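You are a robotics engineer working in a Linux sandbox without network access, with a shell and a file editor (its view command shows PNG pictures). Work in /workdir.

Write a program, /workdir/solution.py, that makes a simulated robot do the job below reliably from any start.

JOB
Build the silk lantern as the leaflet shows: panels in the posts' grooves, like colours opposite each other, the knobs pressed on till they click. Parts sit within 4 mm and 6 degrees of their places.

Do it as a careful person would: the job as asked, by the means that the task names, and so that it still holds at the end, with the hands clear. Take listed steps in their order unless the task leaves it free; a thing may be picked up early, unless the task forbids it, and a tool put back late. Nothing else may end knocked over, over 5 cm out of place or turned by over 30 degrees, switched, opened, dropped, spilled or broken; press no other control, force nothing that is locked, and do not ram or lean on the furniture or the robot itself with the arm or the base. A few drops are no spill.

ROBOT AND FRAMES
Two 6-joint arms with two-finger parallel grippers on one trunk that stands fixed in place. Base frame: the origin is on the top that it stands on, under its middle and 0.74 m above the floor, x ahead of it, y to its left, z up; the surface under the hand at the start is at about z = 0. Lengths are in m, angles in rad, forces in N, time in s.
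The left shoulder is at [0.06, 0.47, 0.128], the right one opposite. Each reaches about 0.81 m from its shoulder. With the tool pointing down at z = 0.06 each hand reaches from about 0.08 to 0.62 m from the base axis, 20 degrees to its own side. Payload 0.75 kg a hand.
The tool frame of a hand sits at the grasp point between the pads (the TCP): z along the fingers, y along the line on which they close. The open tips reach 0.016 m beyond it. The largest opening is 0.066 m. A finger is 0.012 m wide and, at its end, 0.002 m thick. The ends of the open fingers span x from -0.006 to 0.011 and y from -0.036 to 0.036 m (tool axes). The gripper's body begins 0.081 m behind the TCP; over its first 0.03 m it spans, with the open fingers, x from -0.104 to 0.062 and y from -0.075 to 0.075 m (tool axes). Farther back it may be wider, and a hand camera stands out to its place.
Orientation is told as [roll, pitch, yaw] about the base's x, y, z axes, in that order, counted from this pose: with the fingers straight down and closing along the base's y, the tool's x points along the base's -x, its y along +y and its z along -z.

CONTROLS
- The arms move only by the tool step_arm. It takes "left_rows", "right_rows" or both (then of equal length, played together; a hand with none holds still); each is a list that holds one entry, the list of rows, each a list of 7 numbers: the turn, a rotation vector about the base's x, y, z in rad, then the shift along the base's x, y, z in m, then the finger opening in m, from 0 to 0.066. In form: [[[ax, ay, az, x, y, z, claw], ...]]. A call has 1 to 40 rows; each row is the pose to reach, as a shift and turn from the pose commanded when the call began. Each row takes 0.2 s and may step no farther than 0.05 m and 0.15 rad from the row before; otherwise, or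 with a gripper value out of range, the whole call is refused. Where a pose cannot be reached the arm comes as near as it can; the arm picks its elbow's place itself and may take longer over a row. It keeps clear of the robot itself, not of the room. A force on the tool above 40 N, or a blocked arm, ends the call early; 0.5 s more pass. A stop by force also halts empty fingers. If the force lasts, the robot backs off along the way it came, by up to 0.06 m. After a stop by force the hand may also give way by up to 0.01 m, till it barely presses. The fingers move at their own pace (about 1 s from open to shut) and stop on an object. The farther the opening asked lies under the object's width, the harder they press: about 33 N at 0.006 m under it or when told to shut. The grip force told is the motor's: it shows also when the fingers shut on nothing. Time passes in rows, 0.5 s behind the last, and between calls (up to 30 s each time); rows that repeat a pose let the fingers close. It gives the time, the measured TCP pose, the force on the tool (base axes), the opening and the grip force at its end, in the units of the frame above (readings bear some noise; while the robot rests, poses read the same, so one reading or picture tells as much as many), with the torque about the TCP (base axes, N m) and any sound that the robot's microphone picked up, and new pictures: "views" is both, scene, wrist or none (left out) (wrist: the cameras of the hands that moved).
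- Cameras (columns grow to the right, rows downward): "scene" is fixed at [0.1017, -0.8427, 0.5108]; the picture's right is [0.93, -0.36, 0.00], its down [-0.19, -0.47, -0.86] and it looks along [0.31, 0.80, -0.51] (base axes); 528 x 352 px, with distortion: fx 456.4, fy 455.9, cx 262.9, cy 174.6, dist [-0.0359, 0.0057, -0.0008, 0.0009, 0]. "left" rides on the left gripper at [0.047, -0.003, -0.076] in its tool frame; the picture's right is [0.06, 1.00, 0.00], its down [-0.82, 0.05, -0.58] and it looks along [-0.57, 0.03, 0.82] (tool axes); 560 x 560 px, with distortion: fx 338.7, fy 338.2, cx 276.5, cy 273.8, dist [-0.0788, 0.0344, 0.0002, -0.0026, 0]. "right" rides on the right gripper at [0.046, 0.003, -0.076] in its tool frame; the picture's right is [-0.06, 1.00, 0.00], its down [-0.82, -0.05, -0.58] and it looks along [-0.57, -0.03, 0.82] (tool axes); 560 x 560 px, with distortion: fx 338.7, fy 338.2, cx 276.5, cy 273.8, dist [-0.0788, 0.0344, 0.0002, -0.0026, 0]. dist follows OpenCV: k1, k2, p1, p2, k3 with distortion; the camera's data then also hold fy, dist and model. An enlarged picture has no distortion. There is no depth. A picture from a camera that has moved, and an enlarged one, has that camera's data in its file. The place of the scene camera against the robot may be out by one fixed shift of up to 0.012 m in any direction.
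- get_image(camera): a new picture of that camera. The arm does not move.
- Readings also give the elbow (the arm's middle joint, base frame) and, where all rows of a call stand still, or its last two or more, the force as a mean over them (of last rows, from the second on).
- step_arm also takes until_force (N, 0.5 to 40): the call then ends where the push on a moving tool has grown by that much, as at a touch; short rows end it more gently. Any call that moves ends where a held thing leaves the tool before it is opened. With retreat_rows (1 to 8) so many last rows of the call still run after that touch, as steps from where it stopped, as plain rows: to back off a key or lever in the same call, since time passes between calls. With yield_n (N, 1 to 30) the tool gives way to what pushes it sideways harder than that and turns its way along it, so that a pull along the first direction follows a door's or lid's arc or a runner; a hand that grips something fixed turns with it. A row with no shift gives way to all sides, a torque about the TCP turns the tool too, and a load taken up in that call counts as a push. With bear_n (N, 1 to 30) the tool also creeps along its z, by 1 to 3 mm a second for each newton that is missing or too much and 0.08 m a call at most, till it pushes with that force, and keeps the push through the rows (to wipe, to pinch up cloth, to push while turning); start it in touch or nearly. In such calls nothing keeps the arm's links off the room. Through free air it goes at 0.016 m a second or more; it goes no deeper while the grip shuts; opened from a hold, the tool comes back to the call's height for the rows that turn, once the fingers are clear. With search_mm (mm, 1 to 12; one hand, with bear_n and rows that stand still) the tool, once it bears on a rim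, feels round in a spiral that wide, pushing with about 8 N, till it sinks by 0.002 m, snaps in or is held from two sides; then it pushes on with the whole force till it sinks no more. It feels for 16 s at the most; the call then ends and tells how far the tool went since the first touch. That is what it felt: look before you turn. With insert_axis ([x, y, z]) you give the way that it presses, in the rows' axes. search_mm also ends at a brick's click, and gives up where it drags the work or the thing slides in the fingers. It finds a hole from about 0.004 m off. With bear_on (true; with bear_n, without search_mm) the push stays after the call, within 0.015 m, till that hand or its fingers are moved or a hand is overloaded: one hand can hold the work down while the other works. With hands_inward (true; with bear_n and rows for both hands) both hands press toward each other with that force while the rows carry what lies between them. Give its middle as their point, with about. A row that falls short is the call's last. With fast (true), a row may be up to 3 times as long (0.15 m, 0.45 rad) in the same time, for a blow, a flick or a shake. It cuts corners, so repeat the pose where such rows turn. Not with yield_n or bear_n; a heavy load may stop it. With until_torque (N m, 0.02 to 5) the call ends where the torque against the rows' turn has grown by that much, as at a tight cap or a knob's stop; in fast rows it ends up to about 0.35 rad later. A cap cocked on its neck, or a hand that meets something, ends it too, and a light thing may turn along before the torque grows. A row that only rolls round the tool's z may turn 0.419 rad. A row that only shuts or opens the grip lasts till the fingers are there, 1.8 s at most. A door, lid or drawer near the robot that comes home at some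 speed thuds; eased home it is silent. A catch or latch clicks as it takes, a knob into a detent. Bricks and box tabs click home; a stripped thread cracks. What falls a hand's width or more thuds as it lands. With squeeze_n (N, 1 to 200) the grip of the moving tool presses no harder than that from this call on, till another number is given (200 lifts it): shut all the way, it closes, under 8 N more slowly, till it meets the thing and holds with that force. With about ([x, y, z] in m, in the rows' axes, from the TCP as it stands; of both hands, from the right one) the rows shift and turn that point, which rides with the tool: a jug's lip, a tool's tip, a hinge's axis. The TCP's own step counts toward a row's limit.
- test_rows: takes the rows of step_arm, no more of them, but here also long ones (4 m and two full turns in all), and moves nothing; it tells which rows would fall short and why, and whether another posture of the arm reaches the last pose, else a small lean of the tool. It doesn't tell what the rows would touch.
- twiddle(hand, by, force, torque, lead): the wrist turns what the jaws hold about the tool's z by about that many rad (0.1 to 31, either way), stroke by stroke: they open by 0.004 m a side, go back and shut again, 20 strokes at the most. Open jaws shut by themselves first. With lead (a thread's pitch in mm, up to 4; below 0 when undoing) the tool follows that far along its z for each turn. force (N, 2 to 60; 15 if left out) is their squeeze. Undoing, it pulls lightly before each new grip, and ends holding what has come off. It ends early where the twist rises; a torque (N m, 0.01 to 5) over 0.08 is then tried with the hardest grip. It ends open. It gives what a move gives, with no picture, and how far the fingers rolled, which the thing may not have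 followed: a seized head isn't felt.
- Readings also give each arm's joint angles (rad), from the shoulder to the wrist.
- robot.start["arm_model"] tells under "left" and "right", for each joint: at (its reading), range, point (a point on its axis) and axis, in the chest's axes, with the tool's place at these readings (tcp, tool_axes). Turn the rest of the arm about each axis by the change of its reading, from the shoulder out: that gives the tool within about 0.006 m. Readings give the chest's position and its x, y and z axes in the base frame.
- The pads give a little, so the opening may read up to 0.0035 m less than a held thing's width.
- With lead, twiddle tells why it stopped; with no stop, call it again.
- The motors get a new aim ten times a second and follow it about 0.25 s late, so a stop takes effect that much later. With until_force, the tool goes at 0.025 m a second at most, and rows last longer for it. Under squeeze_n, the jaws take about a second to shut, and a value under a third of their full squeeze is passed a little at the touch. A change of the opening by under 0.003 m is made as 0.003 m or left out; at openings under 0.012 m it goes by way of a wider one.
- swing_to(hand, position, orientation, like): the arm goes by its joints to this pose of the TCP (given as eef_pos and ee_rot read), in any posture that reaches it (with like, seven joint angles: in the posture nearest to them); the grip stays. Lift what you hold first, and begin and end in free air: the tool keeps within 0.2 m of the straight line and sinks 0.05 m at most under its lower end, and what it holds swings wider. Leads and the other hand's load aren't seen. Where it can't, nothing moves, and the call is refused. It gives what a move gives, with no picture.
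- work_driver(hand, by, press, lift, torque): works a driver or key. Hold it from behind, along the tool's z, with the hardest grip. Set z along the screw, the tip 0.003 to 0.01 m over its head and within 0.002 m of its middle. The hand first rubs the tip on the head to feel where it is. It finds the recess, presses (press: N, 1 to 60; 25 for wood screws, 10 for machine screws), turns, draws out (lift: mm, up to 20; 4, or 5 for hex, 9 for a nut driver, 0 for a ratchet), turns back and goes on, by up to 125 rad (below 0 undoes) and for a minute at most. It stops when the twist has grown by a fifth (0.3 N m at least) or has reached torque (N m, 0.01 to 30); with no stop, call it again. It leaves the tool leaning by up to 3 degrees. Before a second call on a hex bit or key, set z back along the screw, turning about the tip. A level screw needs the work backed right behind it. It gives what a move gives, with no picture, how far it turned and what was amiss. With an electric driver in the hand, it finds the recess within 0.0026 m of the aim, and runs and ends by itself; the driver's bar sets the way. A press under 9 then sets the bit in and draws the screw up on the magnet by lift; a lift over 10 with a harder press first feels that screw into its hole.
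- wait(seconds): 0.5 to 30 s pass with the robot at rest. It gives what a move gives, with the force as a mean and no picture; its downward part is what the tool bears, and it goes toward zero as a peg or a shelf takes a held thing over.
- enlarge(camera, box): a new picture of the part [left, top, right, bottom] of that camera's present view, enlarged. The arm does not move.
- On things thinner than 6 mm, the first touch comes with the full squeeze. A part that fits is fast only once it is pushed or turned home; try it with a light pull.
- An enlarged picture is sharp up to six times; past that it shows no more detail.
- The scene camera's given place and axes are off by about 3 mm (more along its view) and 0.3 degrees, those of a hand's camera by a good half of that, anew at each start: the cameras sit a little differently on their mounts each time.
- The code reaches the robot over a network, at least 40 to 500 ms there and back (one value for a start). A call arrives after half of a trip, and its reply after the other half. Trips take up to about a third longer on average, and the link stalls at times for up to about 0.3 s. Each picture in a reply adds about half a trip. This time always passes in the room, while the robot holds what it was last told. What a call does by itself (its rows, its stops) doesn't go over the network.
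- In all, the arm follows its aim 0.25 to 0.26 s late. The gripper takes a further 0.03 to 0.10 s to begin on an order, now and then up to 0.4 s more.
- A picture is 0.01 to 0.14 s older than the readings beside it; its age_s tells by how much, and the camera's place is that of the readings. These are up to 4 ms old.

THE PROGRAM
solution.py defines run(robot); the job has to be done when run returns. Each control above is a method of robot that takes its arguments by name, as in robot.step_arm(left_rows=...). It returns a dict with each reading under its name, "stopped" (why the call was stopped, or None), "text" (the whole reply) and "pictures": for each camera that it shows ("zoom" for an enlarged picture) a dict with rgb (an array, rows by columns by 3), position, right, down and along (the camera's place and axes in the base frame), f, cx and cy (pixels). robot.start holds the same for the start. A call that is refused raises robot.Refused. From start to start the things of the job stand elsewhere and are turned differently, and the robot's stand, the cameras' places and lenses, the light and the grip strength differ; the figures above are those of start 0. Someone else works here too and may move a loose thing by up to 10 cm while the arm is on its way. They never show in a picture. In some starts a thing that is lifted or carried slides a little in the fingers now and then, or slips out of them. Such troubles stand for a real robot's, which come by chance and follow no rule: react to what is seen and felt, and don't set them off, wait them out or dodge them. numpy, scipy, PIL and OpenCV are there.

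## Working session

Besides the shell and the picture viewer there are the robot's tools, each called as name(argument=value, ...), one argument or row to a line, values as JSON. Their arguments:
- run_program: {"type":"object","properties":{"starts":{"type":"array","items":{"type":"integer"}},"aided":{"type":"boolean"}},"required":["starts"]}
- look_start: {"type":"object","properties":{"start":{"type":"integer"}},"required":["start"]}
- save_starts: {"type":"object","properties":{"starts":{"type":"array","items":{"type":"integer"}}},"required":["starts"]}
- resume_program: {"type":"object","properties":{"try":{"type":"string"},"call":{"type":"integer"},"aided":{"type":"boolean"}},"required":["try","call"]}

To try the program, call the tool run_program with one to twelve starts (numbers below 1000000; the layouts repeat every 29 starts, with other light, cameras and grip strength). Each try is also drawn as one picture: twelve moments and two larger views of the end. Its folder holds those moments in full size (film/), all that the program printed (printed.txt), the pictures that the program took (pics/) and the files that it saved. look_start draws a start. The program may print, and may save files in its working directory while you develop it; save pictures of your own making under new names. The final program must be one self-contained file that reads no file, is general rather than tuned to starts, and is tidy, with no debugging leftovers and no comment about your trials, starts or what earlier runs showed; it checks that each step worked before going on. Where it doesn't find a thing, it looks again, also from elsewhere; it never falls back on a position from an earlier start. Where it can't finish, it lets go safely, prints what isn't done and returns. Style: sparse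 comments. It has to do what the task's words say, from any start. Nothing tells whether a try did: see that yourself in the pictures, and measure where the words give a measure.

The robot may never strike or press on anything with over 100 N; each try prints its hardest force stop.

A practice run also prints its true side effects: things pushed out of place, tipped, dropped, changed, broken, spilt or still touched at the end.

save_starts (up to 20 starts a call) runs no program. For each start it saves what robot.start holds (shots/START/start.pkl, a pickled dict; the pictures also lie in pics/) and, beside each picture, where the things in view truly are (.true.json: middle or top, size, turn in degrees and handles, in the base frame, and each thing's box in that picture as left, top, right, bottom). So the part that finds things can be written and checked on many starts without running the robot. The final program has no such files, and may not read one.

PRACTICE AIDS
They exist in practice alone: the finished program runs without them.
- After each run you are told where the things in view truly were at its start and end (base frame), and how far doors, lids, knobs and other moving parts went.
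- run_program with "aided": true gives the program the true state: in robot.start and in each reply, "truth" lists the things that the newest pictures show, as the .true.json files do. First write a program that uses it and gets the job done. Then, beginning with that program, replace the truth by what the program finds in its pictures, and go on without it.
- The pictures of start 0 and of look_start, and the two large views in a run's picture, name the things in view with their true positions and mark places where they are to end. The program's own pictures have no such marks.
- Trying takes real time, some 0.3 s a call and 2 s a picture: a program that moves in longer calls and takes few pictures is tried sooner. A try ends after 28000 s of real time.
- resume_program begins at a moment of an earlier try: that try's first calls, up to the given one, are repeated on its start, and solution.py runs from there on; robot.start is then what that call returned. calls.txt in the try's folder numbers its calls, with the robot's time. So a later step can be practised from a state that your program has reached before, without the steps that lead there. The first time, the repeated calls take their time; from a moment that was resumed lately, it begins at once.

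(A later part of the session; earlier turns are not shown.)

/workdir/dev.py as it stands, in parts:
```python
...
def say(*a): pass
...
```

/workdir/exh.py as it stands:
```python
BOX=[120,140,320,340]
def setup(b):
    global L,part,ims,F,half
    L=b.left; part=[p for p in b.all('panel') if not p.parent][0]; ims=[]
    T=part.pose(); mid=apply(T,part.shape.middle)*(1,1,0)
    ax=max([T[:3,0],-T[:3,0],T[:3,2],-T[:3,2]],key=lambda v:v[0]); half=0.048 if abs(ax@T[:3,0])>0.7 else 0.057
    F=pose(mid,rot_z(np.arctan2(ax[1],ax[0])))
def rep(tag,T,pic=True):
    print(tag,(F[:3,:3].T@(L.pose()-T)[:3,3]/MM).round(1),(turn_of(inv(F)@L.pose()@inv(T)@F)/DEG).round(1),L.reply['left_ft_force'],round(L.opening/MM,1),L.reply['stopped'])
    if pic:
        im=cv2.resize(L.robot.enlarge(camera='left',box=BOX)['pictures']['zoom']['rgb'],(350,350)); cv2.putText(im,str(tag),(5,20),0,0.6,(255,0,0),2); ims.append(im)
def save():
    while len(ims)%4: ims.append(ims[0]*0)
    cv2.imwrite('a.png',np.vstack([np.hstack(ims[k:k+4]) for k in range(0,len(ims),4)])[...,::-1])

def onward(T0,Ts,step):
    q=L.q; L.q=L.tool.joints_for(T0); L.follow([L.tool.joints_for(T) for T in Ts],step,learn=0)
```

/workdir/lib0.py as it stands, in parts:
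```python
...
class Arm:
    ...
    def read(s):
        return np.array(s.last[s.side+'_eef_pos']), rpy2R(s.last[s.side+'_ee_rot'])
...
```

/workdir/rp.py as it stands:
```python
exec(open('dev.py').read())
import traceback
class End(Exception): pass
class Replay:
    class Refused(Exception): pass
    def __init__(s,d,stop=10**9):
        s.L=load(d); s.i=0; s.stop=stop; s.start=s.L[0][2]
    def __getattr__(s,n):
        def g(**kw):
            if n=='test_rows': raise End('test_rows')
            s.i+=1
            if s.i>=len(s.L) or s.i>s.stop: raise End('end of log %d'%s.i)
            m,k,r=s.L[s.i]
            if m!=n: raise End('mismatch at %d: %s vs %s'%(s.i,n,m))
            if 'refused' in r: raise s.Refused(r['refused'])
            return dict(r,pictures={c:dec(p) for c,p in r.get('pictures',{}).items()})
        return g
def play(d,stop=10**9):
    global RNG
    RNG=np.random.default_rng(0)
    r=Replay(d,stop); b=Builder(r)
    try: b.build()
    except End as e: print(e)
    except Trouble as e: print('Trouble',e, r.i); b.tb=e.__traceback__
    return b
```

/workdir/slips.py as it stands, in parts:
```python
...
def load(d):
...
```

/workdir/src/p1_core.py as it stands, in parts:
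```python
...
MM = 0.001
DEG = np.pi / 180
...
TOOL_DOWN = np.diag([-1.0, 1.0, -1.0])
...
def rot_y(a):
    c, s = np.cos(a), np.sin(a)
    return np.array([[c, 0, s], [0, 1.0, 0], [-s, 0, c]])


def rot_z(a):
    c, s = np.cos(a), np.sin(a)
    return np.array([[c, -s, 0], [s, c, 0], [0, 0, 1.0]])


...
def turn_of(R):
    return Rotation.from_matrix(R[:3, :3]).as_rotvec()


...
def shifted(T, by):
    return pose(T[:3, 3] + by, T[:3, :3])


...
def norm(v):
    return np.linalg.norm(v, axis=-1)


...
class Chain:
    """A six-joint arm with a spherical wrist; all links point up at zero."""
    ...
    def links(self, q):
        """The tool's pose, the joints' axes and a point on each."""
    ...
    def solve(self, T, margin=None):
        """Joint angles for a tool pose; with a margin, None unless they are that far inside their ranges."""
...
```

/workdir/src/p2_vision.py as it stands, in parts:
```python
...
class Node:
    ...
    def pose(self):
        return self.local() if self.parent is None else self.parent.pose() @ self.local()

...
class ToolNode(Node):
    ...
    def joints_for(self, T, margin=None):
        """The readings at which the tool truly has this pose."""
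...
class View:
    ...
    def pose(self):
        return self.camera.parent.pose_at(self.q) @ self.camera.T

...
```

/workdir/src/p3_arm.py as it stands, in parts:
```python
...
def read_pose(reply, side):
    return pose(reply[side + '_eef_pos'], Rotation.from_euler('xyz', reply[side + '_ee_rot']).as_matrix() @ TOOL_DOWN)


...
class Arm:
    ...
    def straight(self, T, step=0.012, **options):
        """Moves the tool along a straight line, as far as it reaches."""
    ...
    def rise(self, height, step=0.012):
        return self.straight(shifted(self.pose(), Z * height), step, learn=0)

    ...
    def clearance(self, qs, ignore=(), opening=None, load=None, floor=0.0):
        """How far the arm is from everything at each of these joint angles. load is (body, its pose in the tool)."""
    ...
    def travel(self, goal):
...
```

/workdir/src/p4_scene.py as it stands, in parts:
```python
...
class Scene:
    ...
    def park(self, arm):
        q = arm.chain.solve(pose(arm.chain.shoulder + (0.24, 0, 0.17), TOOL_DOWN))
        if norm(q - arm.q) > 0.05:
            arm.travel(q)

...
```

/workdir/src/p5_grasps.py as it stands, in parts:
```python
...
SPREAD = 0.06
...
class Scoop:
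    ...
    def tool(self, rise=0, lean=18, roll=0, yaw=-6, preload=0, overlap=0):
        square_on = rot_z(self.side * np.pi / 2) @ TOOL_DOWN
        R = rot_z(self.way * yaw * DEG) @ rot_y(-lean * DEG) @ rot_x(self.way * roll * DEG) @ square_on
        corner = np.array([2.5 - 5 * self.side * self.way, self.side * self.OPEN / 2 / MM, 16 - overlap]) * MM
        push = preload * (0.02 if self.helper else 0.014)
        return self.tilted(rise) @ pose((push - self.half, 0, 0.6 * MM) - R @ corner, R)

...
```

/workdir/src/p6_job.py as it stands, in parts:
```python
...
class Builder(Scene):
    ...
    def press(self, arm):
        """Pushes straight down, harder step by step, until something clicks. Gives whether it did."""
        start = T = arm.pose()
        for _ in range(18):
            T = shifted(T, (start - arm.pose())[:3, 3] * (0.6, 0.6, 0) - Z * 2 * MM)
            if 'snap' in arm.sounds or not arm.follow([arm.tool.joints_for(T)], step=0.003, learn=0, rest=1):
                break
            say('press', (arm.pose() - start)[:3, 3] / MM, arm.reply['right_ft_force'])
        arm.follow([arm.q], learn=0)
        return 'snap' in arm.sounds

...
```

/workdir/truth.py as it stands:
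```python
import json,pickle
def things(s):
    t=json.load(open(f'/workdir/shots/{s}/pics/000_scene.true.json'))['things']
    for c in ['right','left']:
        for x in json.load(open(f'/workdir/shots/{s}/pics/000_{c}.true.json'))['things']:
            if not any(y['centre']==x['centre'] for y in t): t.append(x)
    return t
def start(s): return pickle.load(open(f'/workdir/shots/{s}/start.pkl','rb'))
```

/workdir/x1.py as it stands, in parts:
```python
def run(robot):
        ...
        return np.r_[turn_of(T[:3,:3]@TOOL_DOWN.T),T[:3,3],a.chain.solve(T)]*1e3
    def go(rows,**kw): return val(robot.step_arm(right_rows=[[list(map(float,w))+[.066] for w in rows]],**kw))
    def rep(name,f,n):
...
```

```bash
cd /workdir && cat mk.sh scen.py devlog.py dev.py nt.sh; cat g3.py; ls cases | wc -l; ls cases | grep 045_109; ls states
```

```text
cd /workdir && cat src/p*.py devlog.py > solution.py
if [ -n "$1" ]; then echo "SCEN='$1'" >> solution.py; cat scen.py >> solution.py; fi
python -c "import solution"


# ---- dev scenario: lets go of parts in mid travel
_P={'D':{'panel':1.0},'E':{'candle':1,'post':.5,'frame':1,'knob':.5},'G':{'candle':.5,'post':.25,'panel':.5,'frame':.5,'knob':.25}}[SCEN]; _due={}; _go={}
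_send,_travel=Arm.send,Arm.travel
def travel(self,goal):
    p=self.held
    if 'R' not in _st: _st['R']=np.random.default_rng(int(abs(self.robot.start['right_eef_pos'][0])*1e4))
    R=_st['R']
    if p is not None and not any(a.held is p for a in (_st['b'].left,_st['b'].right) if a is not self):
        if p not in _due: _due[p]=(R.integers(1,3) if self.side=='left' else 1)*(R.random()<_P.get(p.name,0))
        _due[p]-=1
        if _due[p]==0: _go[self]=1
    return _travel(self,goal)
def send(self,commands,**o):
    if _go.pop(self,0):
        p=self.held; commands=self.spaced(commands); k=_st['R'].integers(1,len(commands)+1)
        _send(self,commands[:k],**o); say('note','DROP',p.name,self.side,apply(p.pose(),p.shape.middle)*1000)
        for c in (min(.066,self.opening+.008),0.): self.note(self.robot.step_arm(**{self.side+'_rows':[[[0,0,0,0,0,0,c]]*3]}))
        self.check_grip(); return _send(self,commands[k:],**o) if k<len(commands) else True
    return _send(self,commands,**o)
Arm.send,Arm.travel=send,travel
_build=Builder.build
def build(self):
    _st['b']=self; _build(self)
Builder.build=build


import pickle as _pk, traceback as _tb, time as _time, resource as _rs
_st={}
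def _f(x):
    if isinstance(x,(float,np.floating)): return '%.2f'%x
    if isinstance(x,(list,tuple,np.ndarray)): return '['+' '.join(_f(y) for y in x)+']'
    return str(x)
def say(*a):
    r=_st.get('r'); print('%d t%.0f '%(r.n,r.clock)+' '.join(_f(x) for x in a),file=r.txt,flush=True) if r else print(*map(_f,a))
class Log:
    def __init__(s,robot):
        s.r=robot; s.start=robot.start; s.Refused=robot.Refused; s.clock=0; s.n=-1
        s.txt=open('say.txt','w'); s.out=open('log.pkl','wb'); s.add(('start',{},robot.start))
    def add(s,x): s.n+=1; _pk.dump(x,s.out); s.out.flush()
    def __getattr__(s,n):
        f=getattr(s.r,n)
        def g(**kw):
            try: r=f(**kw)
            except s.Refused as e: say('REFUSED',n,str(e)[:200]); s.add((n,kw,{'refused':str(e)})); raise
            s.clock=r.get('clock',s.clock); k=dict(r); k['pictures']={c:dict(p,rgb=cv2.imencode('.png',np.ascontiguousarray(p['rgb']))[1]) for c,p in r.get('pictures',{}).items()}
            s.add((n,kw,k))
            if r.get('stopped') or r.get('heard') or 'out of reach' in r.get('text',''): say('!!',n,r.get('stopped'),r.get('heard'),'OUT OF REACH' if 'out of reach' in r['text'] else '')
            return r
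        return g
_run=run
def run(robot):
    r=_st['r']=Log(robot); t0=_time.process_time()
    try: _run(r)
    except Exception: say(_tb.format_exc()); print(_tb.format_exc()[-600:])
    say('cpu',_time.process_time()-t0,_rs.getrusage(0).ru_maxrss//1024)
import sys,glob,pickle
for _f in sorted(glob.glob('/workdir/src/p*.py')): exec(compile(open(_f).read(),_f,'exec'))
from rr import *; from mont import mont
from truth import things,start as start_of
def show(world,view,bodies,sc=1,crop=None):
    im=cv2.resize(view.rgb,None,fx=sc,fy=sc,interpolation=cv2.INTER_CUBIC)
    for b in bodies:
        m=Marks(world,view,b)
        if not len(m): continue
        m.measure(4); m.match(1.0)
        for u,q in zip(m.project()[0],m.quality): cv2.circle(im,tuple(int(round(((v+.5)*sc-.5)*16)) for v in u),14,(0,255,0) if q>.25 else (255,0,0),-1,cv2.LINE_AA,4)
    return im if crop is None else im[crop[1]*sc:crop[3]*sc,crop[0]*sc:crop[2]*sc]
np.set_printoptions(suppress=True,linewidth=200)
def say(*a): pass
def ld(name):
    class U(pickle.Unpickler):
        def find_class(s,m,n): return globals()[n] if m=='__main__' else super().find_class(m,n)
    return U(open('/workdir/states/%s.pkl'%name,'rb')).load()
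def top(b,mark=(),sc=500):
    im=np.full((int(.9*sc),int(.66*sc),3),255,np.uint8)
    for n in b.world.bodies():
        if n.shape.stuff[0]!=BLACK:
            h=cv2.convexHull(((apply(n.pose(),n.shape.cloud)[:,:2]*(1,-1)+(0,.3))*sc).astype(np.int32)); cv2.polylines(im,[h],True,(255,0,0) if n in mark else (0,0,0))
    return im
def parked(b):
    for a in (b.left,b.right): a.stand_at(a.chain.solve(pose(a.chain.shoulder+(.24,0,.17),TOOL_DOWN)),.066); a.claw=.066
# notes of runs: nt.sh prefix [max]
for d in runs/$1*; do echo "${d#runs/}: $(grep -E " note |!!|cpu" $d/say.txt | grep -v snap | cut -d' ' -f1,4- | sed 's/\.\([0-9]\)[0-9]/.\1/g; s/\([0-9][0-9]\)\.[0-9]/\1/g; s/[][]//g; s/cannot get hold of the fallen panel/CANT/; s/ slipped out of the hand/ slip/; s/ the / /g; s/step_arm//; s/None//g; s/  */ /g' | cut -c1-60 | awk '{k=$2} k=="found"{if(l)next_=1; l=$0; next} {if(l)print l; l=""; print} END{if(l)print l}' | uniq -f1 | head -${2:-30} | tr '\n' '|')"; done
exec(open('dev.py').read())
def why(arm,q,part,opening):
    T=arm.tool.pose_at(q); hand=arm.hand(T[None],opening); parts=[(n,*p,e) for n,p,e in zip('ffp',hand,(0,0,.006))]+[('l',arm.links[1].shape,np.array(arm.link_poses(q))[1:],.01)]
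    others=[(b.name,b.shape,b.pose()) for b in arm.world.bodies() if not (b.within(arm.tool) or b in arm.links or b is part)]+[(k,*v) for k,v in arm.world.keep_out.items()]
    r=[(gaps(s,P,[(so,To)])[0]-e,n+':'+no[:5]) for n,s,P,e in parts for no,so,To in others]+[(apply(P[0],s.cloud)[:,2].min()+.02-e,n+':tab') for n,s,P,e in parts]
    g,n=min(r); return '%s%.0f'%(n,g*1000) if g<.002 else '.'
for name,k in (('044_start101_358',(157,-265)),('044_start103_270',(250,-49))):
    b=ld(name); parked(b); part=min(b.all('panel'),key=lambda p:norm(apply(p.pose(),p.shape.middle)[:2]*1000-k)); arms=(b.left,b.right)
    wall=b.base
    for side in (0,3):
        W = wall.pose() @ pose(R=rot_z(side * np.pi / 2)) @ pose(-X * .078)
        L=W@pose((-.048,-0.02,0)); print(name,L[:2,3].round(2),L[:2,0].round(1))
        arm=b.right
        for sd,way,rise in itertools.product((-1,1),(-1,1),(60,)):
            s=Scoop(arm,L,.048,sd,way,rise); tools=[shifted(s.start(), Z * 0.04), s.start(), *s.tools()]; tools.append(shifted(tools[-1],Z*.06))
            print('   ',sd,way,' '.join(why(arm,arm.tool.joints_for(T),part,Scoop.OPEN) for T in tools))
56
045_109_0056_candle.pkl
045_109_0060_candle.pkl
045_109_0118_candle.pkl
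045_109_0136_candle.pkl
045_109_0364_post.pkl
045_109_0368_post.pkl
045_109_0467_post.pkl
045_109_0471_post.pkl
045_109_0968_frame.pkl
045_109_0972_frame.pkl
045_109_1079_knob.pkl
045_109_1083_knob.pkl
045_109_1101_knob.pkl
045_109_1105_knob.pkl
045_109_1172_knob.pkl
045_109_1176_knob.pkl
033_start65_103.pkl
033_start65_79.pkl
044_start100_232.pkl
044_start100_287.pkl
044_start100_344.pkl
044_start101_358.pkl
044_start101_563.pkl
044_start103_270.pkl
044_start103_331.pkl
044_start103_390.pkl
044_start104_416.pkl
044_start104_440.pkl
```

```bash
cd /workdir && export OMP_NUM_THREADS=1 && cat c3.py && time python c3.py 045_109_1 2>&1 | tail -20
```

```text
exec(open('c1.py').read())
V='-v' in sys.argv
def say(*a):
    if V and a[0].strip()=='guess': print('  ',*[np.round(x,2) if not isinstance(x,str) else x for x in a[2:]])
for f in sorted(sum((glob.glob('cases/*%s*'%a) for a in sys.argv[1:]),[])):
    s,thing,homes,views=case(f); t=time.time()
    if thing.name=='panel' and f<'cases/029':
        for p in s.all('panel'): p.shape=s.shapes[PINK if p is thing or p is max(s.all('panel'),key=lambda p:p.pose()[1,3]) else TEAL]
    if f<"cases/046": s.refit(views,[p for p in s.parts if not p.within(thing.parent or thing) and p.shape.radius>.04 and not isinstance(p.parent,ToolNode)])
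    sure=s.recognise(thing,homes,views); T=thing.pose()
    print(f[6:-4],len(views),'%.2f'%sure,(apply(T,thing.shape.middle)*1000).round(),T[:3,1 if thing.name=='panel' else 2].round(2),'%.0fs'%(time.time()-t),flush=True)
045_109_1079_knob 3 1.64 [ 449. -463.   10.] [-0.17  0.97  0.14] 7s
045_109_1083_knob 5 1.64 [ 449. -463.    9.] [-0.11  0.96  0.25] 9s
045_109_1101_knob 3 1.75 [ 449. -463.    9.] [-0.1   0.98  0.17] 6s
045_109_1105_knob 5 1.66 [ 448. -463.    9.] [-0.1   0.98  0.14] 9s
045_109_1172_knob 3 1.78 [ 438. -454.   11.] [-0.03  1.    0.09] 7s
045_109_1176_knob 5 1.65 [ 438. -455.    9.] [ 0.02  1.   -0.05] 9s
real	0m47.950s
user	0m42.912s
sys	0m2.979s
```

```bash
cd /workdir && grep -h -E " touch |scoop|!!|note push" runs/044_start10*/say.txt | grep -v snap | cut -c1-170 | head -90
```

```text
269 t534 !! step_arm None thud 
325 t675 !! step_arm None thud 
210 t373 !! step_arm None thud 
339 t675 !! step_arm None thud 
381 t791 !! step_arm None thud, thud 
544 t1186 !! step_arm None thud 
232 t418 !! step_arm None thud 
233 t420 !! step_arm None thud 
268 t501 !! step_arm None thud 
401 t810 !! step_arm None thud 
420 t864 note push right [158.17 -211.38] [204.54 -146.19]
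424 t894 !! step_arm stopped in row 5 (right hand): the force on the tool passed its limit at 42 N (the readings are from after the stop); the commanded pose is now the m
424 t894 touch right [-0.78 0.20 1.91] [-0.80 -0.80 5.20]
426 t897 !! step_arm stopped in row 6 (right hand): the force on the tool passed its limit at 50 N (the readings are from after the stop); the commanded pose is now the m
428 t901 !! step_arm stopped in row 12 (right hand): the force on the tool passed its limit at 44 N (the readings are from after the stop); the commanded pose is now the 
469 t1049 note push right [164.65 -196.85] [136.38 -238.08]
475 t1076 touch right [-0.19 0.48 2.58] [-1.40 -1.90 17.80]
489 t1113 note push right [136.07 -238.44] [70.24 -192.98]
494 t1129 !! step_arm stopped in row 5 (right hand): the force on the tool passed its limit at 44 N (the readings are from after the stop); the commanded pose is now the 
494 t1129 touch right [0.34 0.22 2.63] [-0.10 -1.10 1.20]
511 t1192 note scoop right True [73.00 -193.20] [0.58 0.81] 1 -1 30
515 t1204 touch left [0.88 0.66 2.23] [-0.20 7.40 7.10]
520 t1216 !! step_arm stopped in row 5 (right hand): the force on the tool passed its limit at 58 N (the readings are from after the stop); the commanded pose is now the 
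520 t1216 touch right [-0.67 0.04 2.65] [0.10 -1.80 6.70]
522 t1219 !! step_arm stopped in row 5 (right hand): the force on the tool passed its limit at 46 N (the readings are from after the stop); the commanded pose is now the 
525 t1222 note scooped 0.00
543 t1283 note scoop right True [74.52 -192.06] [0.58 0.82] 1 -1 30
547 t1296 touch left [1.14 -0.72 2.41] [-0.60 8.00 6.50]
553 t1312 !! step_arm stopped in row 7 (right hand): the force on the tool passed its limit at 49 N (the readings are from after the stop); the commanded pose is now the 
553 t1312 touch right [-0.25 0.37 2.67] [-0.10 -1.40 3.60]
555 t1314 !! step_arm stopped in row 5 (right hand): the force on the tool passed its limit at 47 N (the readings are from after the stop); the commanded pose is now the 
558 t1317 note scooped 0.00
577 t1388 note scoop right True [75.07 -190.85] [0.58 0.82] 1 -1 30
581 t1400 touch left [2.32 -0.34 2.06] [-1.00 8.00 5.60]
586 t1413 !! step_arm stopped in row 6 (right hand): the force on the tool passed its limit at 58 N (the readings are from after the stop); the commanded pose is now the 
586 t1413 touch right [0.10 0.46 3.02] [-0.20 -1.50 2.80]
588 t1416 !! step_arm stopped in row 5 (right hand): the force on the tool passed its limit at 49 N (the readings are from after the stop); the commanded pose is now the 
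591 t1418 note scooped 0.00
615 t1495 note scoop right True [76.38 -187.66] [0.57 0.82] 1 -1 30
619 t1508 touch left [0.54 -0.52 1.76] [-1.40 3.60 2.20]
624 t1521 !! step_arm stopped in row 5 (right hand): the force on the tool passed its limit at 50 N (the readings are from after the stop); the commanded pose is now the 
624 t1521 touch right [0.62 -0.90 2.97] [0.60 -1.10 4.10]
626 t1523 !! step_arm stopped in row 4 (right hand): the force on the tool passed its limit at 45 N (the readings are from after the stop); the commanded pose is now the 
629 t1526 note scooped 0.00
654 t1609 note scoop right True [77.12 -184.21] [0.57 0.83] 1 -1 30
659 t1625 touch left [1.83 1.29 1.85] [-1.60 4.90 1.90]
664 t1637 !! step_arm stopped in row 6 (right hand): the force on the tool passed its limit at 52 N (the readings are from after the stop); the commanded pose is now the 
664 t1637 touch right [-0.40 0.62 3.21] [-0.40 -1.60 3.60]
666 t1640 !! step_arm stopped in row 6 (right hand): the force on the tool passed its limit at 48 N (the readings are from after the stop); the commanded pose is now the 
669 t1643 note scooped 0.00
698 t1714 note scoop right True [78.40 -182.36] [0.57 0.82] 1 -1 30
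702 t1725 touch left [0.42 1.74 2.36] [-0.50 3.80 1.10]
707 t1737 !! step_arm stopped in row 6 (right hand): the force on the tool passed its limit at 47 N (the readings are from after the stop); the commanded pose is now the 
707 t1737 touch right [-0.19 -1.39 3.06] [-0.90 -0.90 3.70]
709 t1740 !! step_arm stopped in row 5 (right hand): the force on the tool passed its limit at 50 N (the readings are from after the stop); the commanded pose is now the 
712 t1742 note scooped 0.00
736 t1814 note scoop right True [78.59 -181.05] [0.56 0.83] 1 -1 30
740 t1827 touch left [1.01 1.30 2.77] [-1.50 2.60 0.60]
745 t1839 !! step_arm stopped in row 6 (right hand): the force on the tool passed its limit at 56 N (the readings are from after the stop); the commanded pose is now the 
745 t1839 touch right [-1.50 0.27 3.37] [-0.10 -0.10 4.50]
747 t1842 !! step_arm stopped in row 6 (right hand): the force on the tool passed its limit at 45 N (the readings are from after the stop); the commanded pose is now the 
750 t1845 note scooped 0.00
774 t1920 note scoop right True [79.75 -178.60] [0.56 0.83] 1 -1 30
778 t1933 touch left [-0.04 1.80 3.92] [-0.80 1.70 1.60]
783 t1945 !! step_arm stopped in row 6 (right hand): the force on the tool passed its limit at 53 N (the readings are from after the stop); the commanded pose is now the 
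783 t1945 touch right [-0.51 -0.01 3.16] [-1.10 -2.80 4.40]
785 t1948 !! step_arm stopped in row 6 (right hand): the force on the tool passed its limit at 46 N (the readings are from after the stop); the commanded pose is now the 
788 t1950 note scooped 0.00
812 t2018 note scoop right True [81.44 -175.57] [0.57 0.82] 1 -1 30
816 t2032 touch left [1.47 1.17 4.99] [-0.20 2.20 0.20]
821 t2044 !! step_arm stopped in row 6 (right hand): the force on the tool passed its limit at 60 N (the readings are from after the stop); the commanded pose is now the 
821 t2044 touch right [0.21 -0.19 3.12] [-0.90 -1.50 4.70]
823 t2047 !! step_arm stopped in row 5 (right hand): the force on the tool passed its limit at 46 N (the readings are from after the stop); the commanded pose is now the 
826 t2050 note scooped 0.00
845 t2115 note scoop right True [83.55 -172.29] [0.57 0.82] 1 -1 30
849 t2127 touch left [2.14 1.64 3.41] [-0.40 3.30 0.90]
854 t2139 !! step_arm stopped in row 5 (right hand): the force on the tool passed its limit at 52 N (the readings are from after the stop); the commanded pose is now the 
854 t2139 touch right [-0.58 -0.57 3.42] [-0.90 -1.70 4.50]
856 t2141 !! step_arm stopped in row 5 (right hand): the force on the tool passed its limit at 46 N (the readings are from after the stop); the commanded pose is now the 
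859 t2144 note scooped 0.00
876 t2203 note scoop right True [85.02 -169.22] [0.57 0.82] 1 -1 30
880 t2217 touch left [0.60 0.55 4.90] [-1.00 3.60 1.20]
885 t2229 !! step_arm stopped in row 5 (right hand): the force on the tool passed its limit at 49 N (the readings are from after the stop); the commanded pose is now the 
885 t2229 touch right [-0.24 0.23 3.22] [-0.30 -2.00 4.60]
887 t2233 !! step_arm stopped in row 9 (right hand): the force on the tool passed its limit at 45 N (the readings are from after the stop); the commanded pose is now the 
890 t2235 note scooped 0.00
907 t2306 note push left [91.21 -158.37] [76.28 -178.42]
911 t2317 touch left [-4.81 0.17 2.71] [-0.60 3.20 9.80]
926 t2368 note push left [92.72 -157.70] [77.75 -177.72]
930 t2379 touch left [-6.45 -0.04 2.44] [-1.60 6.40 8.30]
```

```bash
cd /workdir && export OMP_NUM_THREADS=1 && cat rr.py sl.sh res.py ex2.py sv.py && sed -n '/^class ToolNode/,/^class World/p' src/p2_vision.py
```

```text
import glob,pickle,os,cv2
def last(n=1): return sorted(glob.glob('/workdir/runs/*'))[-n]
def load(d):
    f=open(d+'/log.pkl','rb'); L=[]
    while True:
        try: L.append(pickle.load(f))
        except Exception: break
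    return L[0] if isinstance(L[0],list) else L
def dec(p): return dict(p,rgb=cv2.imdecode(p['rgb'],1)) if p['rgb'].ndim<3 else p
def pics(log): return [(i,k,p,r) for i,(n,kw,r) in enumerate(log) for k,p in r.get('pictures',{}).items()]
# usage: sl.sh dir from to [exclude] : say lines between two calls
awk -v a=$2 -v b=$3 '$1>=a && $1<=b' runs/$1/say.txt | grep -v -E "${4:-track base|zoom}" | cut -d' ' -f1,3- | sed 's/\.\([0-9]\)[0-9]/.\1/g; s/-0\.0/0/g; s/0\.0/0/g; s/  */ /g; s/[][]//g' | cut -c1-120
# res.py run call script : solution.py = present sources, resumed with the state of that run at that call
import sys,os,subprocess
run,call,script=sys.argv[1:4]; path='/workdir/states/%s_%s.pkl'%(run,call); os.makedirs('states',exist_ok=True)
if not os.path.exists(path):
    exec(open('rp.py').read().replace("exec(open('dev.py').read())","exec(open('dev.py').read()); _src=open('runs/'+sys.argv[1]+'/solution.py').read(); exec(_src.split('import pickle as _pk')[0]); _st={}; exec(_src[_src.index('SCEN='):] if 'SCEN=' in _src else '')"))
    say=lambda *a:None
    b=play('runs/'+sys.argv[1],int(sys.argv[2]))
    for o in (b,b.left,b.right): o.robot=None; o.tb=None
    for v in b.views+[getattr(a,'view',b.views[0]) for a in (b.left,b.right)]: v.maps={}
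    pickle.dump(b,open(path,'wb'))
subprocess.run('cat src/p*.py devlog.py > solution.py',shell=True)
open('solution.py','a').write('''

class _U(_pk.Unpickler):
    def find_class(s,m,n): return globals()[n] if m=='__main__' else super().find_class(m,n)
def _run(robot):
    b=_U(open(%r,'rb')).load(); _st['b']=b
    for o in (b,b.left,b.right): o.robot=robot
    exp(b)
'''%path+open(sys.argv[3]).read())
def exp(b):
    part=[p for p in b.all('panel') if not p.parent][0]; b.setbacks=1
    plan=b.fetch_panel(part,b.open_seats(part)); say('note','GOT'); b.right.look()
# sv.py run call... : pickles the Builder of that run's own code after each of these calls
import sys,os
RUN=sys.argv[1]; calls=sorted(map(int,sys.argv[2:]))
exec(open('rp.py').read().replace("exec(open('dev.py').read())","exec(open('dev.py').read()); _src=open('runs/'+sys.argv[1]+'/solution.py').read(); exec(_src.split('import pickle as _pk')[0]); _st={}; exec(_src[_src.index('SCEN='):] if 'SCEN=' in _src else '')"))
say=lambda *a:None
_g=Replay.__getattr__; _B=[]; _bi=Builder.__init__
def bi(s,r): _B.append(s); _bi(s,r)
Builder.__init__=bi
def ga(s,n):
    f=_g(s,n)
    def g(**kw):
        if s.i in calls:
            b=_B[0]
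            for o in (b,b.left,b.right): o.robot=None; o.tb=None
            for v in b.views+[getattr(a,'view',b.views[0]) for a in (b.left,b.right)]: v.maps={}
            pickle.dump(b,open('states/%s_%d.pkl'%(RUN,s.i),'wb'))
            for o in (b,b.left,b.right): o.robot=s
        return f(**kw)
    return g
Replay.__getattr__=ga
play('runs/'+RUN,max(calls))
class ToolNode(Node):
    """The true tool: joint offsets, sag under gravity and loose play on top of the readings."""

    OFFSET = np.array([1.2, 1.0, 1.0, 2.6, 2.0, 2.4]) * DEG
    SAG = np.array([0.8, 0.8, 0.8, 1.0]) * DEG
    PLAY = np.array([0.06, 0.05, 0.06, 0.12, 0.12, 0.12]) * DEG

    def __init__(self, world, name, parent, chain, q):
        super().__init__(world, name, parent, np.zeros(16), np.r_[self.OFFSET, self.SAG, self.PLAY])
        self.chain, self.q = chain, q

    def loads(self, q):
        """The weight that joints 1 to 4 bear, about 1 at most."""
        T, axes, points = self.chain.links(q)
        masses = np.array([(points[1] + points[2]) / 2, (points[2] + points[3]) / 2, points[3] + 0.09 * T[:3, 2]])
        arms = masses[None] - points[1:5, None]
        moments = axes[1:5, None, 1] * arms[..., 0] - axes[1:5, None, 0] * arms[..., 1]
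        return (moments * [[0.8, 1.0, 1.2], [0, 2.2, 2.6], [0, 0, 11], [0, 0, 11]]).sum(1)

    def terms(self, q):
        return np.c_[np.eye(6), np.eye(6)[:, 1:5] * self.loads(q), np.eye(6)]

    def true_joints(self, q):
        return q + self.terms(q) @ self.T

    def local(self):
        return self.chain.forward(self.true_joints(self.q))

    def own_twists(self):
        _, axes, points = self.chain.links(self.true_joints(self.q))
        return adjoint(self.parent.pose()) @ np.r_[axes.T, np.cross(points, axes).T] @ self.terms(self.q)

    def nudge(self, d):
        self.T = self.T + d

    def pose_at(self, q):
        return self.parent.pose() @ self.chain.forward(self.true_joints(q))

    def joints_for(self, T, margin=None):
        """The readings at which the tool truly has this pose."""
        true = self.chain.solve(inv(self.parent.pose()) @ T)
        q = true - self.terms(true) @ self.T
        q = true - self.terms(q) @ self.T
        fits = margin is None or (self.chain.room(q) >= margin and true[2] > self.chain.bend + 0.1)
        return q if fits else None


class World:
```

```bash
cd /workdir && export OMP_NUM_THREADS=1 && cat > k1.py <<'E'
exec(open('dev.py').read())
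rows=[]
for d in sorted(glob.glob('runs/029*'))[:4]+['runs/044_start104']:
    L=load(d); ch=Chain(L[0][2],'right'); prev=None
    for (n0,k0,r0),(n,kw,r) in zip(L,L[1:]):
        if n=='step_arm' and 'right_rows' in kw and not r.get('stopped') and 'right_ft_force' in r0 and not r0.get('stopped') and 'right_eef_pos' in r:
            row=np.array(kw['right_rows'][0][-1])
            if norm(row[3:6])>.012 or norm(row[:3])>.05: continue
            A,B=read_pose(r0,'right'),read_pose(r,'right'); q=ch.solve(B); T,ax,pt=ch.links(q)
            J=np.r_[ax.T,np.cross(ax,T[:3,3]-pt).T]
            dm=np.r_[turn_of(B[:3,:3]@A[:3,:3].T),B[:3,3]-A[:3,3]]
            dw=np.r_[np.subtract(r['right_moment'],r0['right_moment']),np.subtract(r['right_ft_force'],r0['right_ft_force'])]
            rows.append((np.linalg.solve(J,row[:6]-dm),J.T@dw))
rows=np.array(rows); print(len(rows))
for j in range(6):
    x,y=rows[:,0,j],rows[:,1,j]; print(j,'K',-(x@y)/(x@x),'corr',np.corrcoef(x,y)[0,1],x.std())
E
python k1.py
```

```text
563
0 K 17.34713844823452 corr -0.19272458630111322 0.003357412722065287
1 K 91.6296892797921 corr -0.3851744660383516 0.00506869501393538
2 K 72.13289864715443 corr -0.41459028005919407 0.00500856029516651
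3 K 10.329534402561295 corr -0.2146168189759379 0.0036173832704324634
4 K 32.48186299672739 corr -0.3529331022510669 0.0042319765876347604
5 K 2.218866440236127 corr -0.2693752502297771 0.0050227078818569
```

```bash
cd /workdir && export OMP_NUM_THREADS=1 && sed -i 's/rows.append((np.linalg.solve(J,row\[:6\]-dm),J.T@dw))/if norm(dw[3:])>2 and norm(r0["right_ft_force"])>9 and norm(r["right_ft_force"])>9: rows.append((np.linalg.solve(J,row[:6]-dm),J.T@dw))/' k1.py && python k1.py; grep -h " press " runs/029_*/say.txt | head -14 | cut -c1-90
```

```text
27
0 K 43.56176576124997 corr -0.5618236053813124 0.004817218897852627
1 K 221.17005361761417 corr -0.7549557224662088 0.0040638667593525975
2 K 95.43776244872795 corr -0.5415833760196543 0.00689637587021322
3 K 44.19187150071802 corr -0.6670777877453516 0.003620499238460628
4 K -4.8254860508304445 corr 0.08153201824145008 0.0042840366813915514
5 K 3.8467198005756225 corr -0.25349827341927644 0.003242393600666965
569 t1001 press [0.09 0.29 -1.00] [1.20 0.40 4.00]
570 t1002 press [0.79 0.48 -1.79] [0.30 0.20 8.10]
571 t1004 press [0.29 0.26 -1.83] [1.30 1.40 6.10]
572 t1005 press [0.79 0.54 -1.90] [-0.20 0.90 10.70]
573 t1006 press [1.30 1.00 -1.81] [0.80 0.90 14.20]
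574 t1008 press [1.19 0.97 -1.85] [0.70 0.40 16.70]
575 t1010 press [0.88 0.55 -1.91] [0.70 1.00 17.40]
576 t1012 press [0.49 -0.16 -2.59] [0.20 0.20 20.10]
577 t1014 press [0.49 -0.19 -4.06] [-1.40 0.20 18.50]
613 t1069 press [0.30 -0.09 -0.91] [3.10 2.70 0.70]
614 t1071 press [-0.30 -0.25 -2.81] [4.00 2.50 0.00]
615 t1072 press [0.21 0.06 -2.98] [0.40 0.30 5.60]
616 t1073 press [0.83 0.88 -3.72] [1.80 2.00 11.70]
617 t1075 press [0.76 0.91 -4.07] [1.80 1.30 15.60]
```

```bash
cd /workdir && export OMP_NUM_THREADS=1 && cat > ex3.py <<'E'
def exp(b):
    arm=b.right; b.park(b.left)
    for xy,hd in (((.115,-.26),55),((.10,-.19),-35),((.3,-.5),0)):
        R=rot_z(hd*DEG)@rot_y(-13*DEG)@TOOL_DOWN
        T=pose(np.r_[xy,0]-R@(-2.5*MM,0,16*MM),R); T=shifted(T,Z*10*MM*np.sin(13*DEG)); arm.claw=SPREAD
        if arm.clearance([arm.tool.joints_for(T)],floor=-.02)[0]<.003: say('blocked',xy); continue
        arm.travel(arm.tool.joints_for(shifted(T,Z*.04))); arm.straight(shifted(T,Z*6*MM),.008)
        for z in (4.5,3,1.5,0,-1.5,-3):
            ok=arm.straight(shifted(T,Z*z*MM),.002,learn=0)
            say('note',z,ok,(arm.pose()-T)[:3,3]/MM,arm.reply['right_ft_force'])
            if not ok: say(arm.reply['text'][:300]); break
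        arm.rise(.05)
E
python res.py 044_start104 416 ex3.py; python - <<'E'
exec(open('/workdir/dev.py').read())
L=load('/workdir/runs/044_start104')
for i in (423,424,426):
    n,kw,r=L[i]; print(i,n,np.array(kw['right_rows'][0])[:7,3:6].round(4)[:,2]*1000, r['text'][:420].replace('\n',' ') if i==424 else '')
E
```

```text
423 step_arm [ -6.2 -11.7 -17.3 -22.8 -28.3 -33.8] 
424 step_arm [-2.  -3.9 -5.7 -7.6 -9.4] clock: 894.0 left_eef_pos: [0.2981, 0.4713, 0.2984] left_ee_rot: [0.005, -0.005, 0.004] left_ft_force: [0.2, 0.2, -0.7] left_moment: [0.01, -0.02, 0.0] left_opening: 0.0654 left_grip_force: 0.0 left_joint angles: [0.0, -0.375, 0.0, 1.714, -0.005, 1.799, 0.0] left_elbow: [0.0048, 0.4702, 0.4289] right_eef_pos: [0.1176, -0.2616, 0.018] right_ee_rot: [0.025, -0.001, 0.939] right_ft_force: [-0.8, -0.8, 5.2] right_moment:
426 step_arm [-0.1 -0.6 -0.5 -0.4 -0.4 -0.3 -0.2] 
```

resume_program(
  try="044_start104",
  call=416,
)

```text
start 104: the program ran to its end; ended at 909 s after 28 calls; force stops 0; side effects: none; picture: runs/046_start104/film.png
truly, at the start (base frame, m): lantern base middle [0.404, -0.162, 0.015], turned -9.0 degrees; battery candle middle [0.225, -0.303, 0.033], turned -38.0 degrees; grooved post middle [0.424, -0.443, 0.088], turned -78.0 degrees; grooved post middle [0.437, -0.501, 0.088], turned 12.0 degrees; grooved post middle [0.496, -0.489, 0.088], turned -78.0 degrees; grooved post middle [0.483, -0.43, 0.088], turned -168.0 degrees; pink silk panel middle [0.481, 0.11, 0.065], turned -18.0 degrees; teal silk panel middle [0.468, 0.071, 0.065], turned -18.0 degrees; pink silk panel middle [0.438, -0.021, 0.065], turned -18.0 degrees; teal silk panel middle [0.454, 0.027, 0.065], turned -18.0 degrees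; lantern frame middle [0.188, 0.045, 0.006], turned 108.0 degrees; brass knob middle [0.242, -0.19, 0.013], turned 64.0 degrees; brass knob middle [0.333, -0.384, 0.013], turned -33.0 degrees; brass knob middle [0.271, -0.411, 0.013], turned -150.0 degrees; brass knob middle [0.285, -0.206, 0.013], turned 175.0 degrees; poppy stem middle [0.5, 0.357, 0.075], turned -90.0 degrees
truly, at the end (base frame, m): lantern base middle [0.393, -0.188, 0.015], turned -9.0 degrees; grooved post middle [0.331, -0.232, 0.088], turned -9.0 degrees; grooved post middle [0.438, -0.249, 0.088], turned 81.0 degrees; grooved post middle [0.455, -0.143, 0.088], turned 171.0 degrees; grooved post middle [0.348, -0.125, 0.088], turned -99.0 degrees; pink silk panel middle [0.481, 0.11, 0.065], turned -18.0 degrees; pink silk panel middle [0.339, -0.178, 0.087], turned -99.0 degrees; teal silk panel middle [0.159, -0.209, 0.002], turned 144.0 degrees; lantern frame middle [0.188, 0.045, 0.006], turned 108.0 degrees; brass knob middle [0.242, -0.19, 0.013], turned 64.0 degrees; brass knob middle [0.333, -0.384, 0.013], turned -33.0 degrees; brass knob middle [0.271, -0.411, 0.013], turned -151.0 degrees; brass knob middle [0.285, -0.206, 0.013], turned 175.0 degrees; post holder middle [0.46, -0.466, 0.014], turned -78.0 degrees; leaf collar middle [0.26, 0.435, 0.011], turned -60.0 degrees; leaf collar middle [0.255, 0.55, 0.011], turned -108.0 degrees
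```

```bash
cd /workdir && cat runs/046_start104/say.txt | cut -c1-140; python - <<'E'
exec(open('/workdir/dev.py').read())
L=load('/workdir/runs/044_start104')
t=L[424][2]['text']; print(t[t.find('stopped'):][:500] if 'stopped' in t else L[424][2]['stopped']); print(L[424][2]['stopped'])
print(np.array(L[426][1]['right_rows'][0])[:8].round(4))
E
```

```text
3 t860 note 4.50 True [-0.61 -0.34 3.57] [-0.70 -1.30 0.20]
4 t860 note 3 True [0.67 -0.04 2.78] [0.50 0.40 0.60]
5 t861 note 1.50 True [0.77 -0.14 2.68] [-2.40 -5.50 19.00]
6 t862 note 0 True [0.77 -0.14 2.58] [-2.30 -9.80 29.30]
7 t864 note -1.50 True [0.66 -0.14 2.58] [-5.80 -14.40 36.40]
8 t866 note -3 True [0.86 0.06 2.88] [-2.60 -6.70 15.00]
12 t877 note 4.50 True [1.47 0.42 8.90] [0.80 0.60 1.80]
13 t878 note 3 True [2.37 0.00 7.52] [0.40 0.60 1.30]
14 t880 note 1.50 True [1.00 -0.43 5.81] [0.60 -0.30 0.50]
15 t881 note 0 True [0.71 -0.43 3.92] [0.20 0.60 1.90]
16 t882 note -1.50 True [1.02 -0.54 2.63] [-1.30 -0.40 6.10]
17 t884 note -3 True [0.82 -0.35 2.43] [-1.00 -1.30 16.10]
22 t900 note 4.50 True [-1.26 2.12 6.72] [-0.70 0.60 1.50]
23 t901 note 3 True [-1.14 1.54 5.04] [0.30 -0.60 2.20]
24 t902 note 1.50 True [0.37 2.16 4.15] [0.00 0.00 1.40]
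25 t904 note 0 True [-0.72 2.15 3.56] [-1.50 0.40 7.50]
26 t905 note -1.50 True [-0.72 2.06 3.36] [-9.50 2.40 25.30]
27 t907 note -3 True [-0.51 1.97 3.37] [-9.40 3.20 23.30]
28 t909 cpu 0.70 176
stopped in row 5 (right hand): the force on the tool passed its limit at 42 N (the readings are from after the stop); the commanded pose is now the measured one
stopped in row 5 (right hand): the force on the tool passed its limit at 42 N (the readings are from after the stop); the commanded pose is now the measured one
[[ 0.0015 -0.005  -0.0073  0.0045  0.0056 -0.0001  0.06  ]
 [ 0.0035 -0.0071 -0.015   0.0073  0.009  -0.0006  0.06  ]
 [-0.0015 -0.0056 -0.0115  0.0093  0.0112 -0.0005  0.06  ]
 [-0.0023 -0.0055 -0.0115  0.0115  0.0142 -0.0004  0.06  ]
 [-0.0023 -0.0056 -0.0115  0.0139  0.0173 -0.0004  0.06  ]
 [-0.0022 -0.0058 -0.0115  0.0164  0.0205 -0.0003  0.06  ]
 [-0.0021 -0.0059 -0.0115  0.0187  0.0237 -0.0002  0.06  ]
 [-0.002  -0.006  -0.0115  0.0211  0.0268 -0.0001  0.06  ]]
```

```bash
cd /workdir && cat a10.py; cat g1.py; cat ed.py; cat rp.py | head -40; ls runs | tail -32 | tr '\n' ' '
```

```text
# offline: random flat panels; which have a plan to a wall
exec(open('t2.py').read())
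import collections
tot=collections.Counter(); ims=[]
def fail(p):
    im=np.full((330,250,3),255,np.uint8)
    for b in p.world.bodies():
        if b.shape.stuff[0]!=BLACK:
            h=cv2.convexHull((apply(b.pose(),b.shape.cloud)[:,:2]*(400,-400)+(0,110)).astype(np.int32)); cv2.polylines(im,[h],True,(255,0,0) if b is p else (0,0,0))
    ims.append(im)
mode=sys.argv[1]
for s in map(int,sys.argv[2:]):
    RNG=np.random.default_rng(s); PR=np.random.default_rng(s)
    class R: start=start_of(s)
    S=Builder(R); w=S.world; B=truth_world(w,s); del w.keep_out['unseen']; w.keep_out['back']=leaflet_shape(),pose((.57,-.19,0))
    for a in (S.left,S.right): a.stand_at(a.chain.solve(pose(a.chain.shoulder+(.24,0,.17),TOOL_DOWN)),.06)
    for n,b in B.items(): b.name=n.rstrip('0123456789')
    S.parts=list(B.values()); base=S.base=S.all('base')[0]; seats=S.seats=lantern_seats(base); out=[]
    for seat in seats[:5]:
        p=[b for b in B.values() if b.name==seat.name and b not in [x.part for x in seats]][0]; seat.part=p; p.T=seat.pose()
    for b in S.all("panel"): b.shape=S.shapes[b.shape.stuff[-1]]
    if 'f' in mode:
        for b in S.all('frame'): b.shape=None
    if 'k' in mode:
        for b in S.all('knob'): b.shape=None
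    walls=[b for b in w.bodies() if b.name in ('base','rack','holder') or b.shape.stuff[0]==PINE]
    for p in sorted(S.all('panel'),key=lambda p:norm(p.T[:3,3]-S.right.chain.shoulder)):
        others=w.things(but=[p]); t1=time.time()
        while True:
            c=PR.uniform((.17,-.25,0),(.45,.15,0)); T=pose(c,rot_z(PR.uniform(0,7)))@LYING['panel']
            if gaps(p.shape,T[None],others)[0]>.002: break
        p.parent,p.T=None,T; tag='(%.2f %.2f)'%tuple(c[:2]); arms=(S.left,S.right)
        for n in range(5):
            level=flat_pose(p.T); sc=best_scoop(arms,p,level,walls)
            if sc: tag+=' '+sc.arm.side[0].upper()+('h' if sc.helper else 'w'); break
            P=next_push(arms,p,level,walls)
            if not P: tag+='XX'; fail(p); break
            tag+=P.arm.side[0]
            p.T=P.frames[-1]@inv(P.frames[0])@p.T
        tot['XX' if 'XX' in tag else '~' if '~' in tag else 'ok']+=1
        out.append(tag+' %.0fs'%(time.time()-t1)); seat=S.open_seats(p)[0]; seat.part=p; p.T=seat.pose()
    print(s,' | '.join(out),flush=True)
print(tot)
if ims: mont(ims[:12],'v/a.png',6)
exec(open('dev.py').read())
import collections
ims=[]
for name,k in (('044_start100_287',(166,-204)),('044_start100_344',(297,19)),('044_start101_358',(157,-265)),('044_start103_270',(250,-49)),('044_start103_331',(114,-255)),('044_start103_390',(95,-184)),('044_start104_440',(164,-196))):
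    b=ld(name); parked(b); part=min(b.all('panel'),key=lambda p:norm(apply(p.pose(),p.shape.middle)[:2]*1000-k)); T=part.pose(); ims.append(top(b,[part],330))
    print(name,np.round(apply(T,part.shape.middle)*1000),'z of axes',T[2,:3].round(2))
    kind=KINDS['panel']; ways=[(G,c) for G,c in rim_grasps() if (T@G)[2,2]<0.1]
    for arm in (b.left,b.right):
        c=collections.Counter(); toward,up=Reach(arm,upright=False),Reach(arm)
        for G,cost in ways:
            if min(apply(T @ G, finger.shape.cloud + Y * side * kind.open / 2)[:, 2].min() for finger, side in zip(arm.fingers, (-1, 1))) <= -2 * MM: c['table']+=1
            elif cost + toward.strain(T @ G, kind.lift) + up.strain(T @ G, 0.06) / 2>7.8: c['strain']+=1
            elif not toward.free(T @ G, kind.lift, kind.open, part, MM): c['toward']+=1
            elif not up.free(T @ G, 0.06, kind.width, part, MM): c['up']+=1
            else: c['ok']+=1
        print('  ',arm.side,dict(c))
rm=mont(ims,'v/a.png',7,220)
def sub(path, old, new, count=1):
    p='/workdir/src/'+path if not path.startswith('/') else path
    import glob
    p=glob.glob(p+'*')[0]
    s=open(p).read()
    assert s.count(old)>=1, ('missing',path,old[:60])
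    assert count!=1 or s.count(old)==1, ('many',path,old[:60])
    open(p,'w').write(s.replace(old,new))
def between(path,a,b,new):
    import glob
    p=glob.glob('/workdir/src/'+path+'*')[0]; s=open(p).read(); i=s.index(a); j=s.index(b,i) if b else len(s); open(p,'w').write(s[:i]+new+s[j:])
exec(open('dev.py').read())
import traceback
class End(Exception): pass
class Replay:
    class Refused(Exception): pass
    def __init__(s,d,stop=10**9):
        s.L=load(d); s.i=0; s.stop=stop; s.start=s.L[0][2]
    def __getattr__(s,n):
        def g(**kw):
            if n=='test_rows': raise End('test_rows')
            s.i+=1
            if s.i>=len(s.L) or s.i>s.stop: raise End('end of log %d'%s.i)
            m,k,r=s.L[s.i]
            if m!=n: raise End('mismatch at %d: %s vs %s'%(s.i,n,m))
            if 'refused' in r: raise s.Refused(r['refused'])
            return dict(r,pictures={c:dec(p) for c,p in r.get('pictures',{}).items()})
        return g
def play(d,stop=10**9):
    global RNG
    RNG=np.random.default_rng(0)
    r=Replay(d,stop); b=Builder(r)
    try: b.build()
    except End as e: print(e)
    except Trouble as e: print('Trouble',e, r.i); b.tb=e.__traceback__
    return b
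029_start70 030_start65 030_start66 031_start65 031_start66 032_start65 032_start66 033_start65 033_start66 033_start67 034_start65 035_start65 036_start65 037_start65 038_start65 039_start65 040_start65 041_start65 042_start65 043_start65 044_start100 044_start101 044_start102 044_start103 044_start104 044_start105 045_start106 045_start107 045_start108 045_start109 045_start110 046_start104 
```

```bash
cd /workdir && ls -lt *.py | awk '{print $6,$7,$8,$9,$5}' | tr '\n' '|'; echo; grep -n -i -E "pinch|bar" e?.py x?.py ex?.py exh.py exp1.py f?.py d?.py src_v*/p[56]*.py | cut -c1-190 | head -20
```

```text
Dec 29 22:44 solution.py 139971|Dec 29 22:44 ex3.py 721|Dec 29 22:44 k1.py 1109|Dec 29 22:18 c3.py 856|Dec 29 22:18 c4.py 644|Dec 29 21:57 cap.py 1200|Dec 29 20:59 g4.py 903|Dec 29 20:57 g3.py 1383|Dec 29 20:55 g2.py 1433|Dec 29 20:54 g1.py 1285|Dec 29 20:49 sv.py 1004|Dec 29 20:49 dev.py 1424|Dec 29 19:40 scen.py 1333|Dec 29 19:40 scen_old.py 2943|Dec 29 19:32 a10.py 2440|Dec 29 19:23 ex2.py 165|Dec 29 19:19 ex1.py 2167|Dec 29 19:19 exh.py 1008|Dec 29 19:11 res.py 1166|Dec 29 18:44 a11.py 1847|Dec 29 18:20 x2.py 434|Dec 29 18:17 pv.py 624|Dec 29 18:16 slips.py 854|Dec 29 17:22 ed.py 510|Dec 29 17:20 c2.py 504|Dec 29 17:20 c1.py 1234|Dec 29 17:00 a8.py 2439|Dec 29 16:58 a7.py 2603|Dec 29 16:58 rr.py 461|Dec 29 16:58 devlog.py 1552|Dec 29 16:55 e6.py 486|Dec 29 16:50 mem.py 474|Dec 29 16:06 o2.py 800|Dec 29 15:44 a9.py 589|Dec 29 15:35 a6.py 1173|Dec 29 15:33 a5.py 1523|Dec 29 15:32 e5.py 2791|Dec 29 15:31 e4.py 1205|Dec 29 15:30 e3.py 1596|Dec 29 15:24 pat.py 652|Dec 29 14:35 sm.py 787|Dec 29 14:14 e2.py 2772|Dec 29 14:05 e1.py 1512|Dec 29 14:03 snap.py 762|Dec 29 13:28 exp1.py 1603|Dec 29 13:27 f2.py 516|Dec 29 13:21 f1.py 521|Dec 29 13:18 ov.py 1113|Dec 29 12:48 d1.py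 654|Dec 29 12:40 d4.py 808|Dec 29 12:39 x1.py 755|Dec 29 12:33 d3.py 901|Dec 29 12:12 d2.py 1810|Dec 29 12:05 a4.py 1378|Dec 29 12:00 rp.py 910|Dec 29 11:50 a3.py 1165|Dec 29 11:46 a2.py 1528|Dec 29 11:46 a1.py 735|Dec 29 11:44 t2.py 1227|Dec 29 11:40 e7.py 1238|Dec 29 11:20 t1.py 2350|Dec 29 11:09 cal0.py 2549|Dec 29 11:05 lib0.py 2336|Dec 29 11:04 kin0.py 1140|Dec 29 11:02 mont.py 709|Dec 29 11:00 truth.py 398|
e2.py:3:def bar_end(view, T, corner, joint, free):
e2.py:40:        way,s,a,b=bar_end(v,part.pose(),c,j,fr)
e5.py:4:def bar_end(view, panel, corner, free):
e5.py:41:for d in D: d['new']=bar_end(V(d),Pn(d['T']),d['corner'],d['free'])[1:]
e6.py:4:    d['new']=bar_end([V(d)],d['T'],d['corner'],d['free'])[1:]
src_v1/p5_grasps.py:54:    """The ways to hold a panel by a side bar, which leave its top to the other hand."""
src_v1/p6_job.py:105:        ways, misses, scores = map(np.array, zip(*(bar_end(zoom, part, corner, free) for zoom, corner, free in zip(zooms, corners, (1, 0, 1)))))
src_v2/p5_grasps.py:54:    """The ways to hold a panel by a side bar, which leave its top to the other hand."""
src_v2/p6_job.py:105:        ways, misses, scores = map(np.array, zip(*(bar_end(zoom, part, corner, free) for zoom, corner, free in zip(zooms, corners, (1, 0, 1)))))
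src_v3/p5_grasps.py:54:    """The ways to hold a panel by a side bar, which leave its top to the other hand."""
src_v3/p5_grasps.py:94:    """A bare place on the table."""
src_v3/p6_job.py:89:    def bare_spots(self, part):
src_v3/p6_job.py:99:        """Stands a part upright on a bare spot, with either hand. False if neither can."""
src_v3/p6_job.py:100:        spots = self.bare_spots(part)
src_v3/p6_job.py:162:        ends = [bar_end(zooms[k > 0], part, corner, k != 1, 0.35 * (not whole)) for k, corner in enumerate(corners)]
src_v3/p6_job.py:456:                    plan = next(plans(arm, arm.held, self.bare_spots(arm.held)), None)
src_v4/p5_grasps.py:66:    """The ways to hold a panel by a side bar, which leave its top to the other hand."""
src_v4/p5_grasps.py:76:def pinches():
src_v4/p5_grasps.py:77:    """The ways to take a panel that lies flat: one fingertip on the silk, and a bar between the two."""
src_v4/p5_grasps.py:83:def is_pinch(part, G):
```

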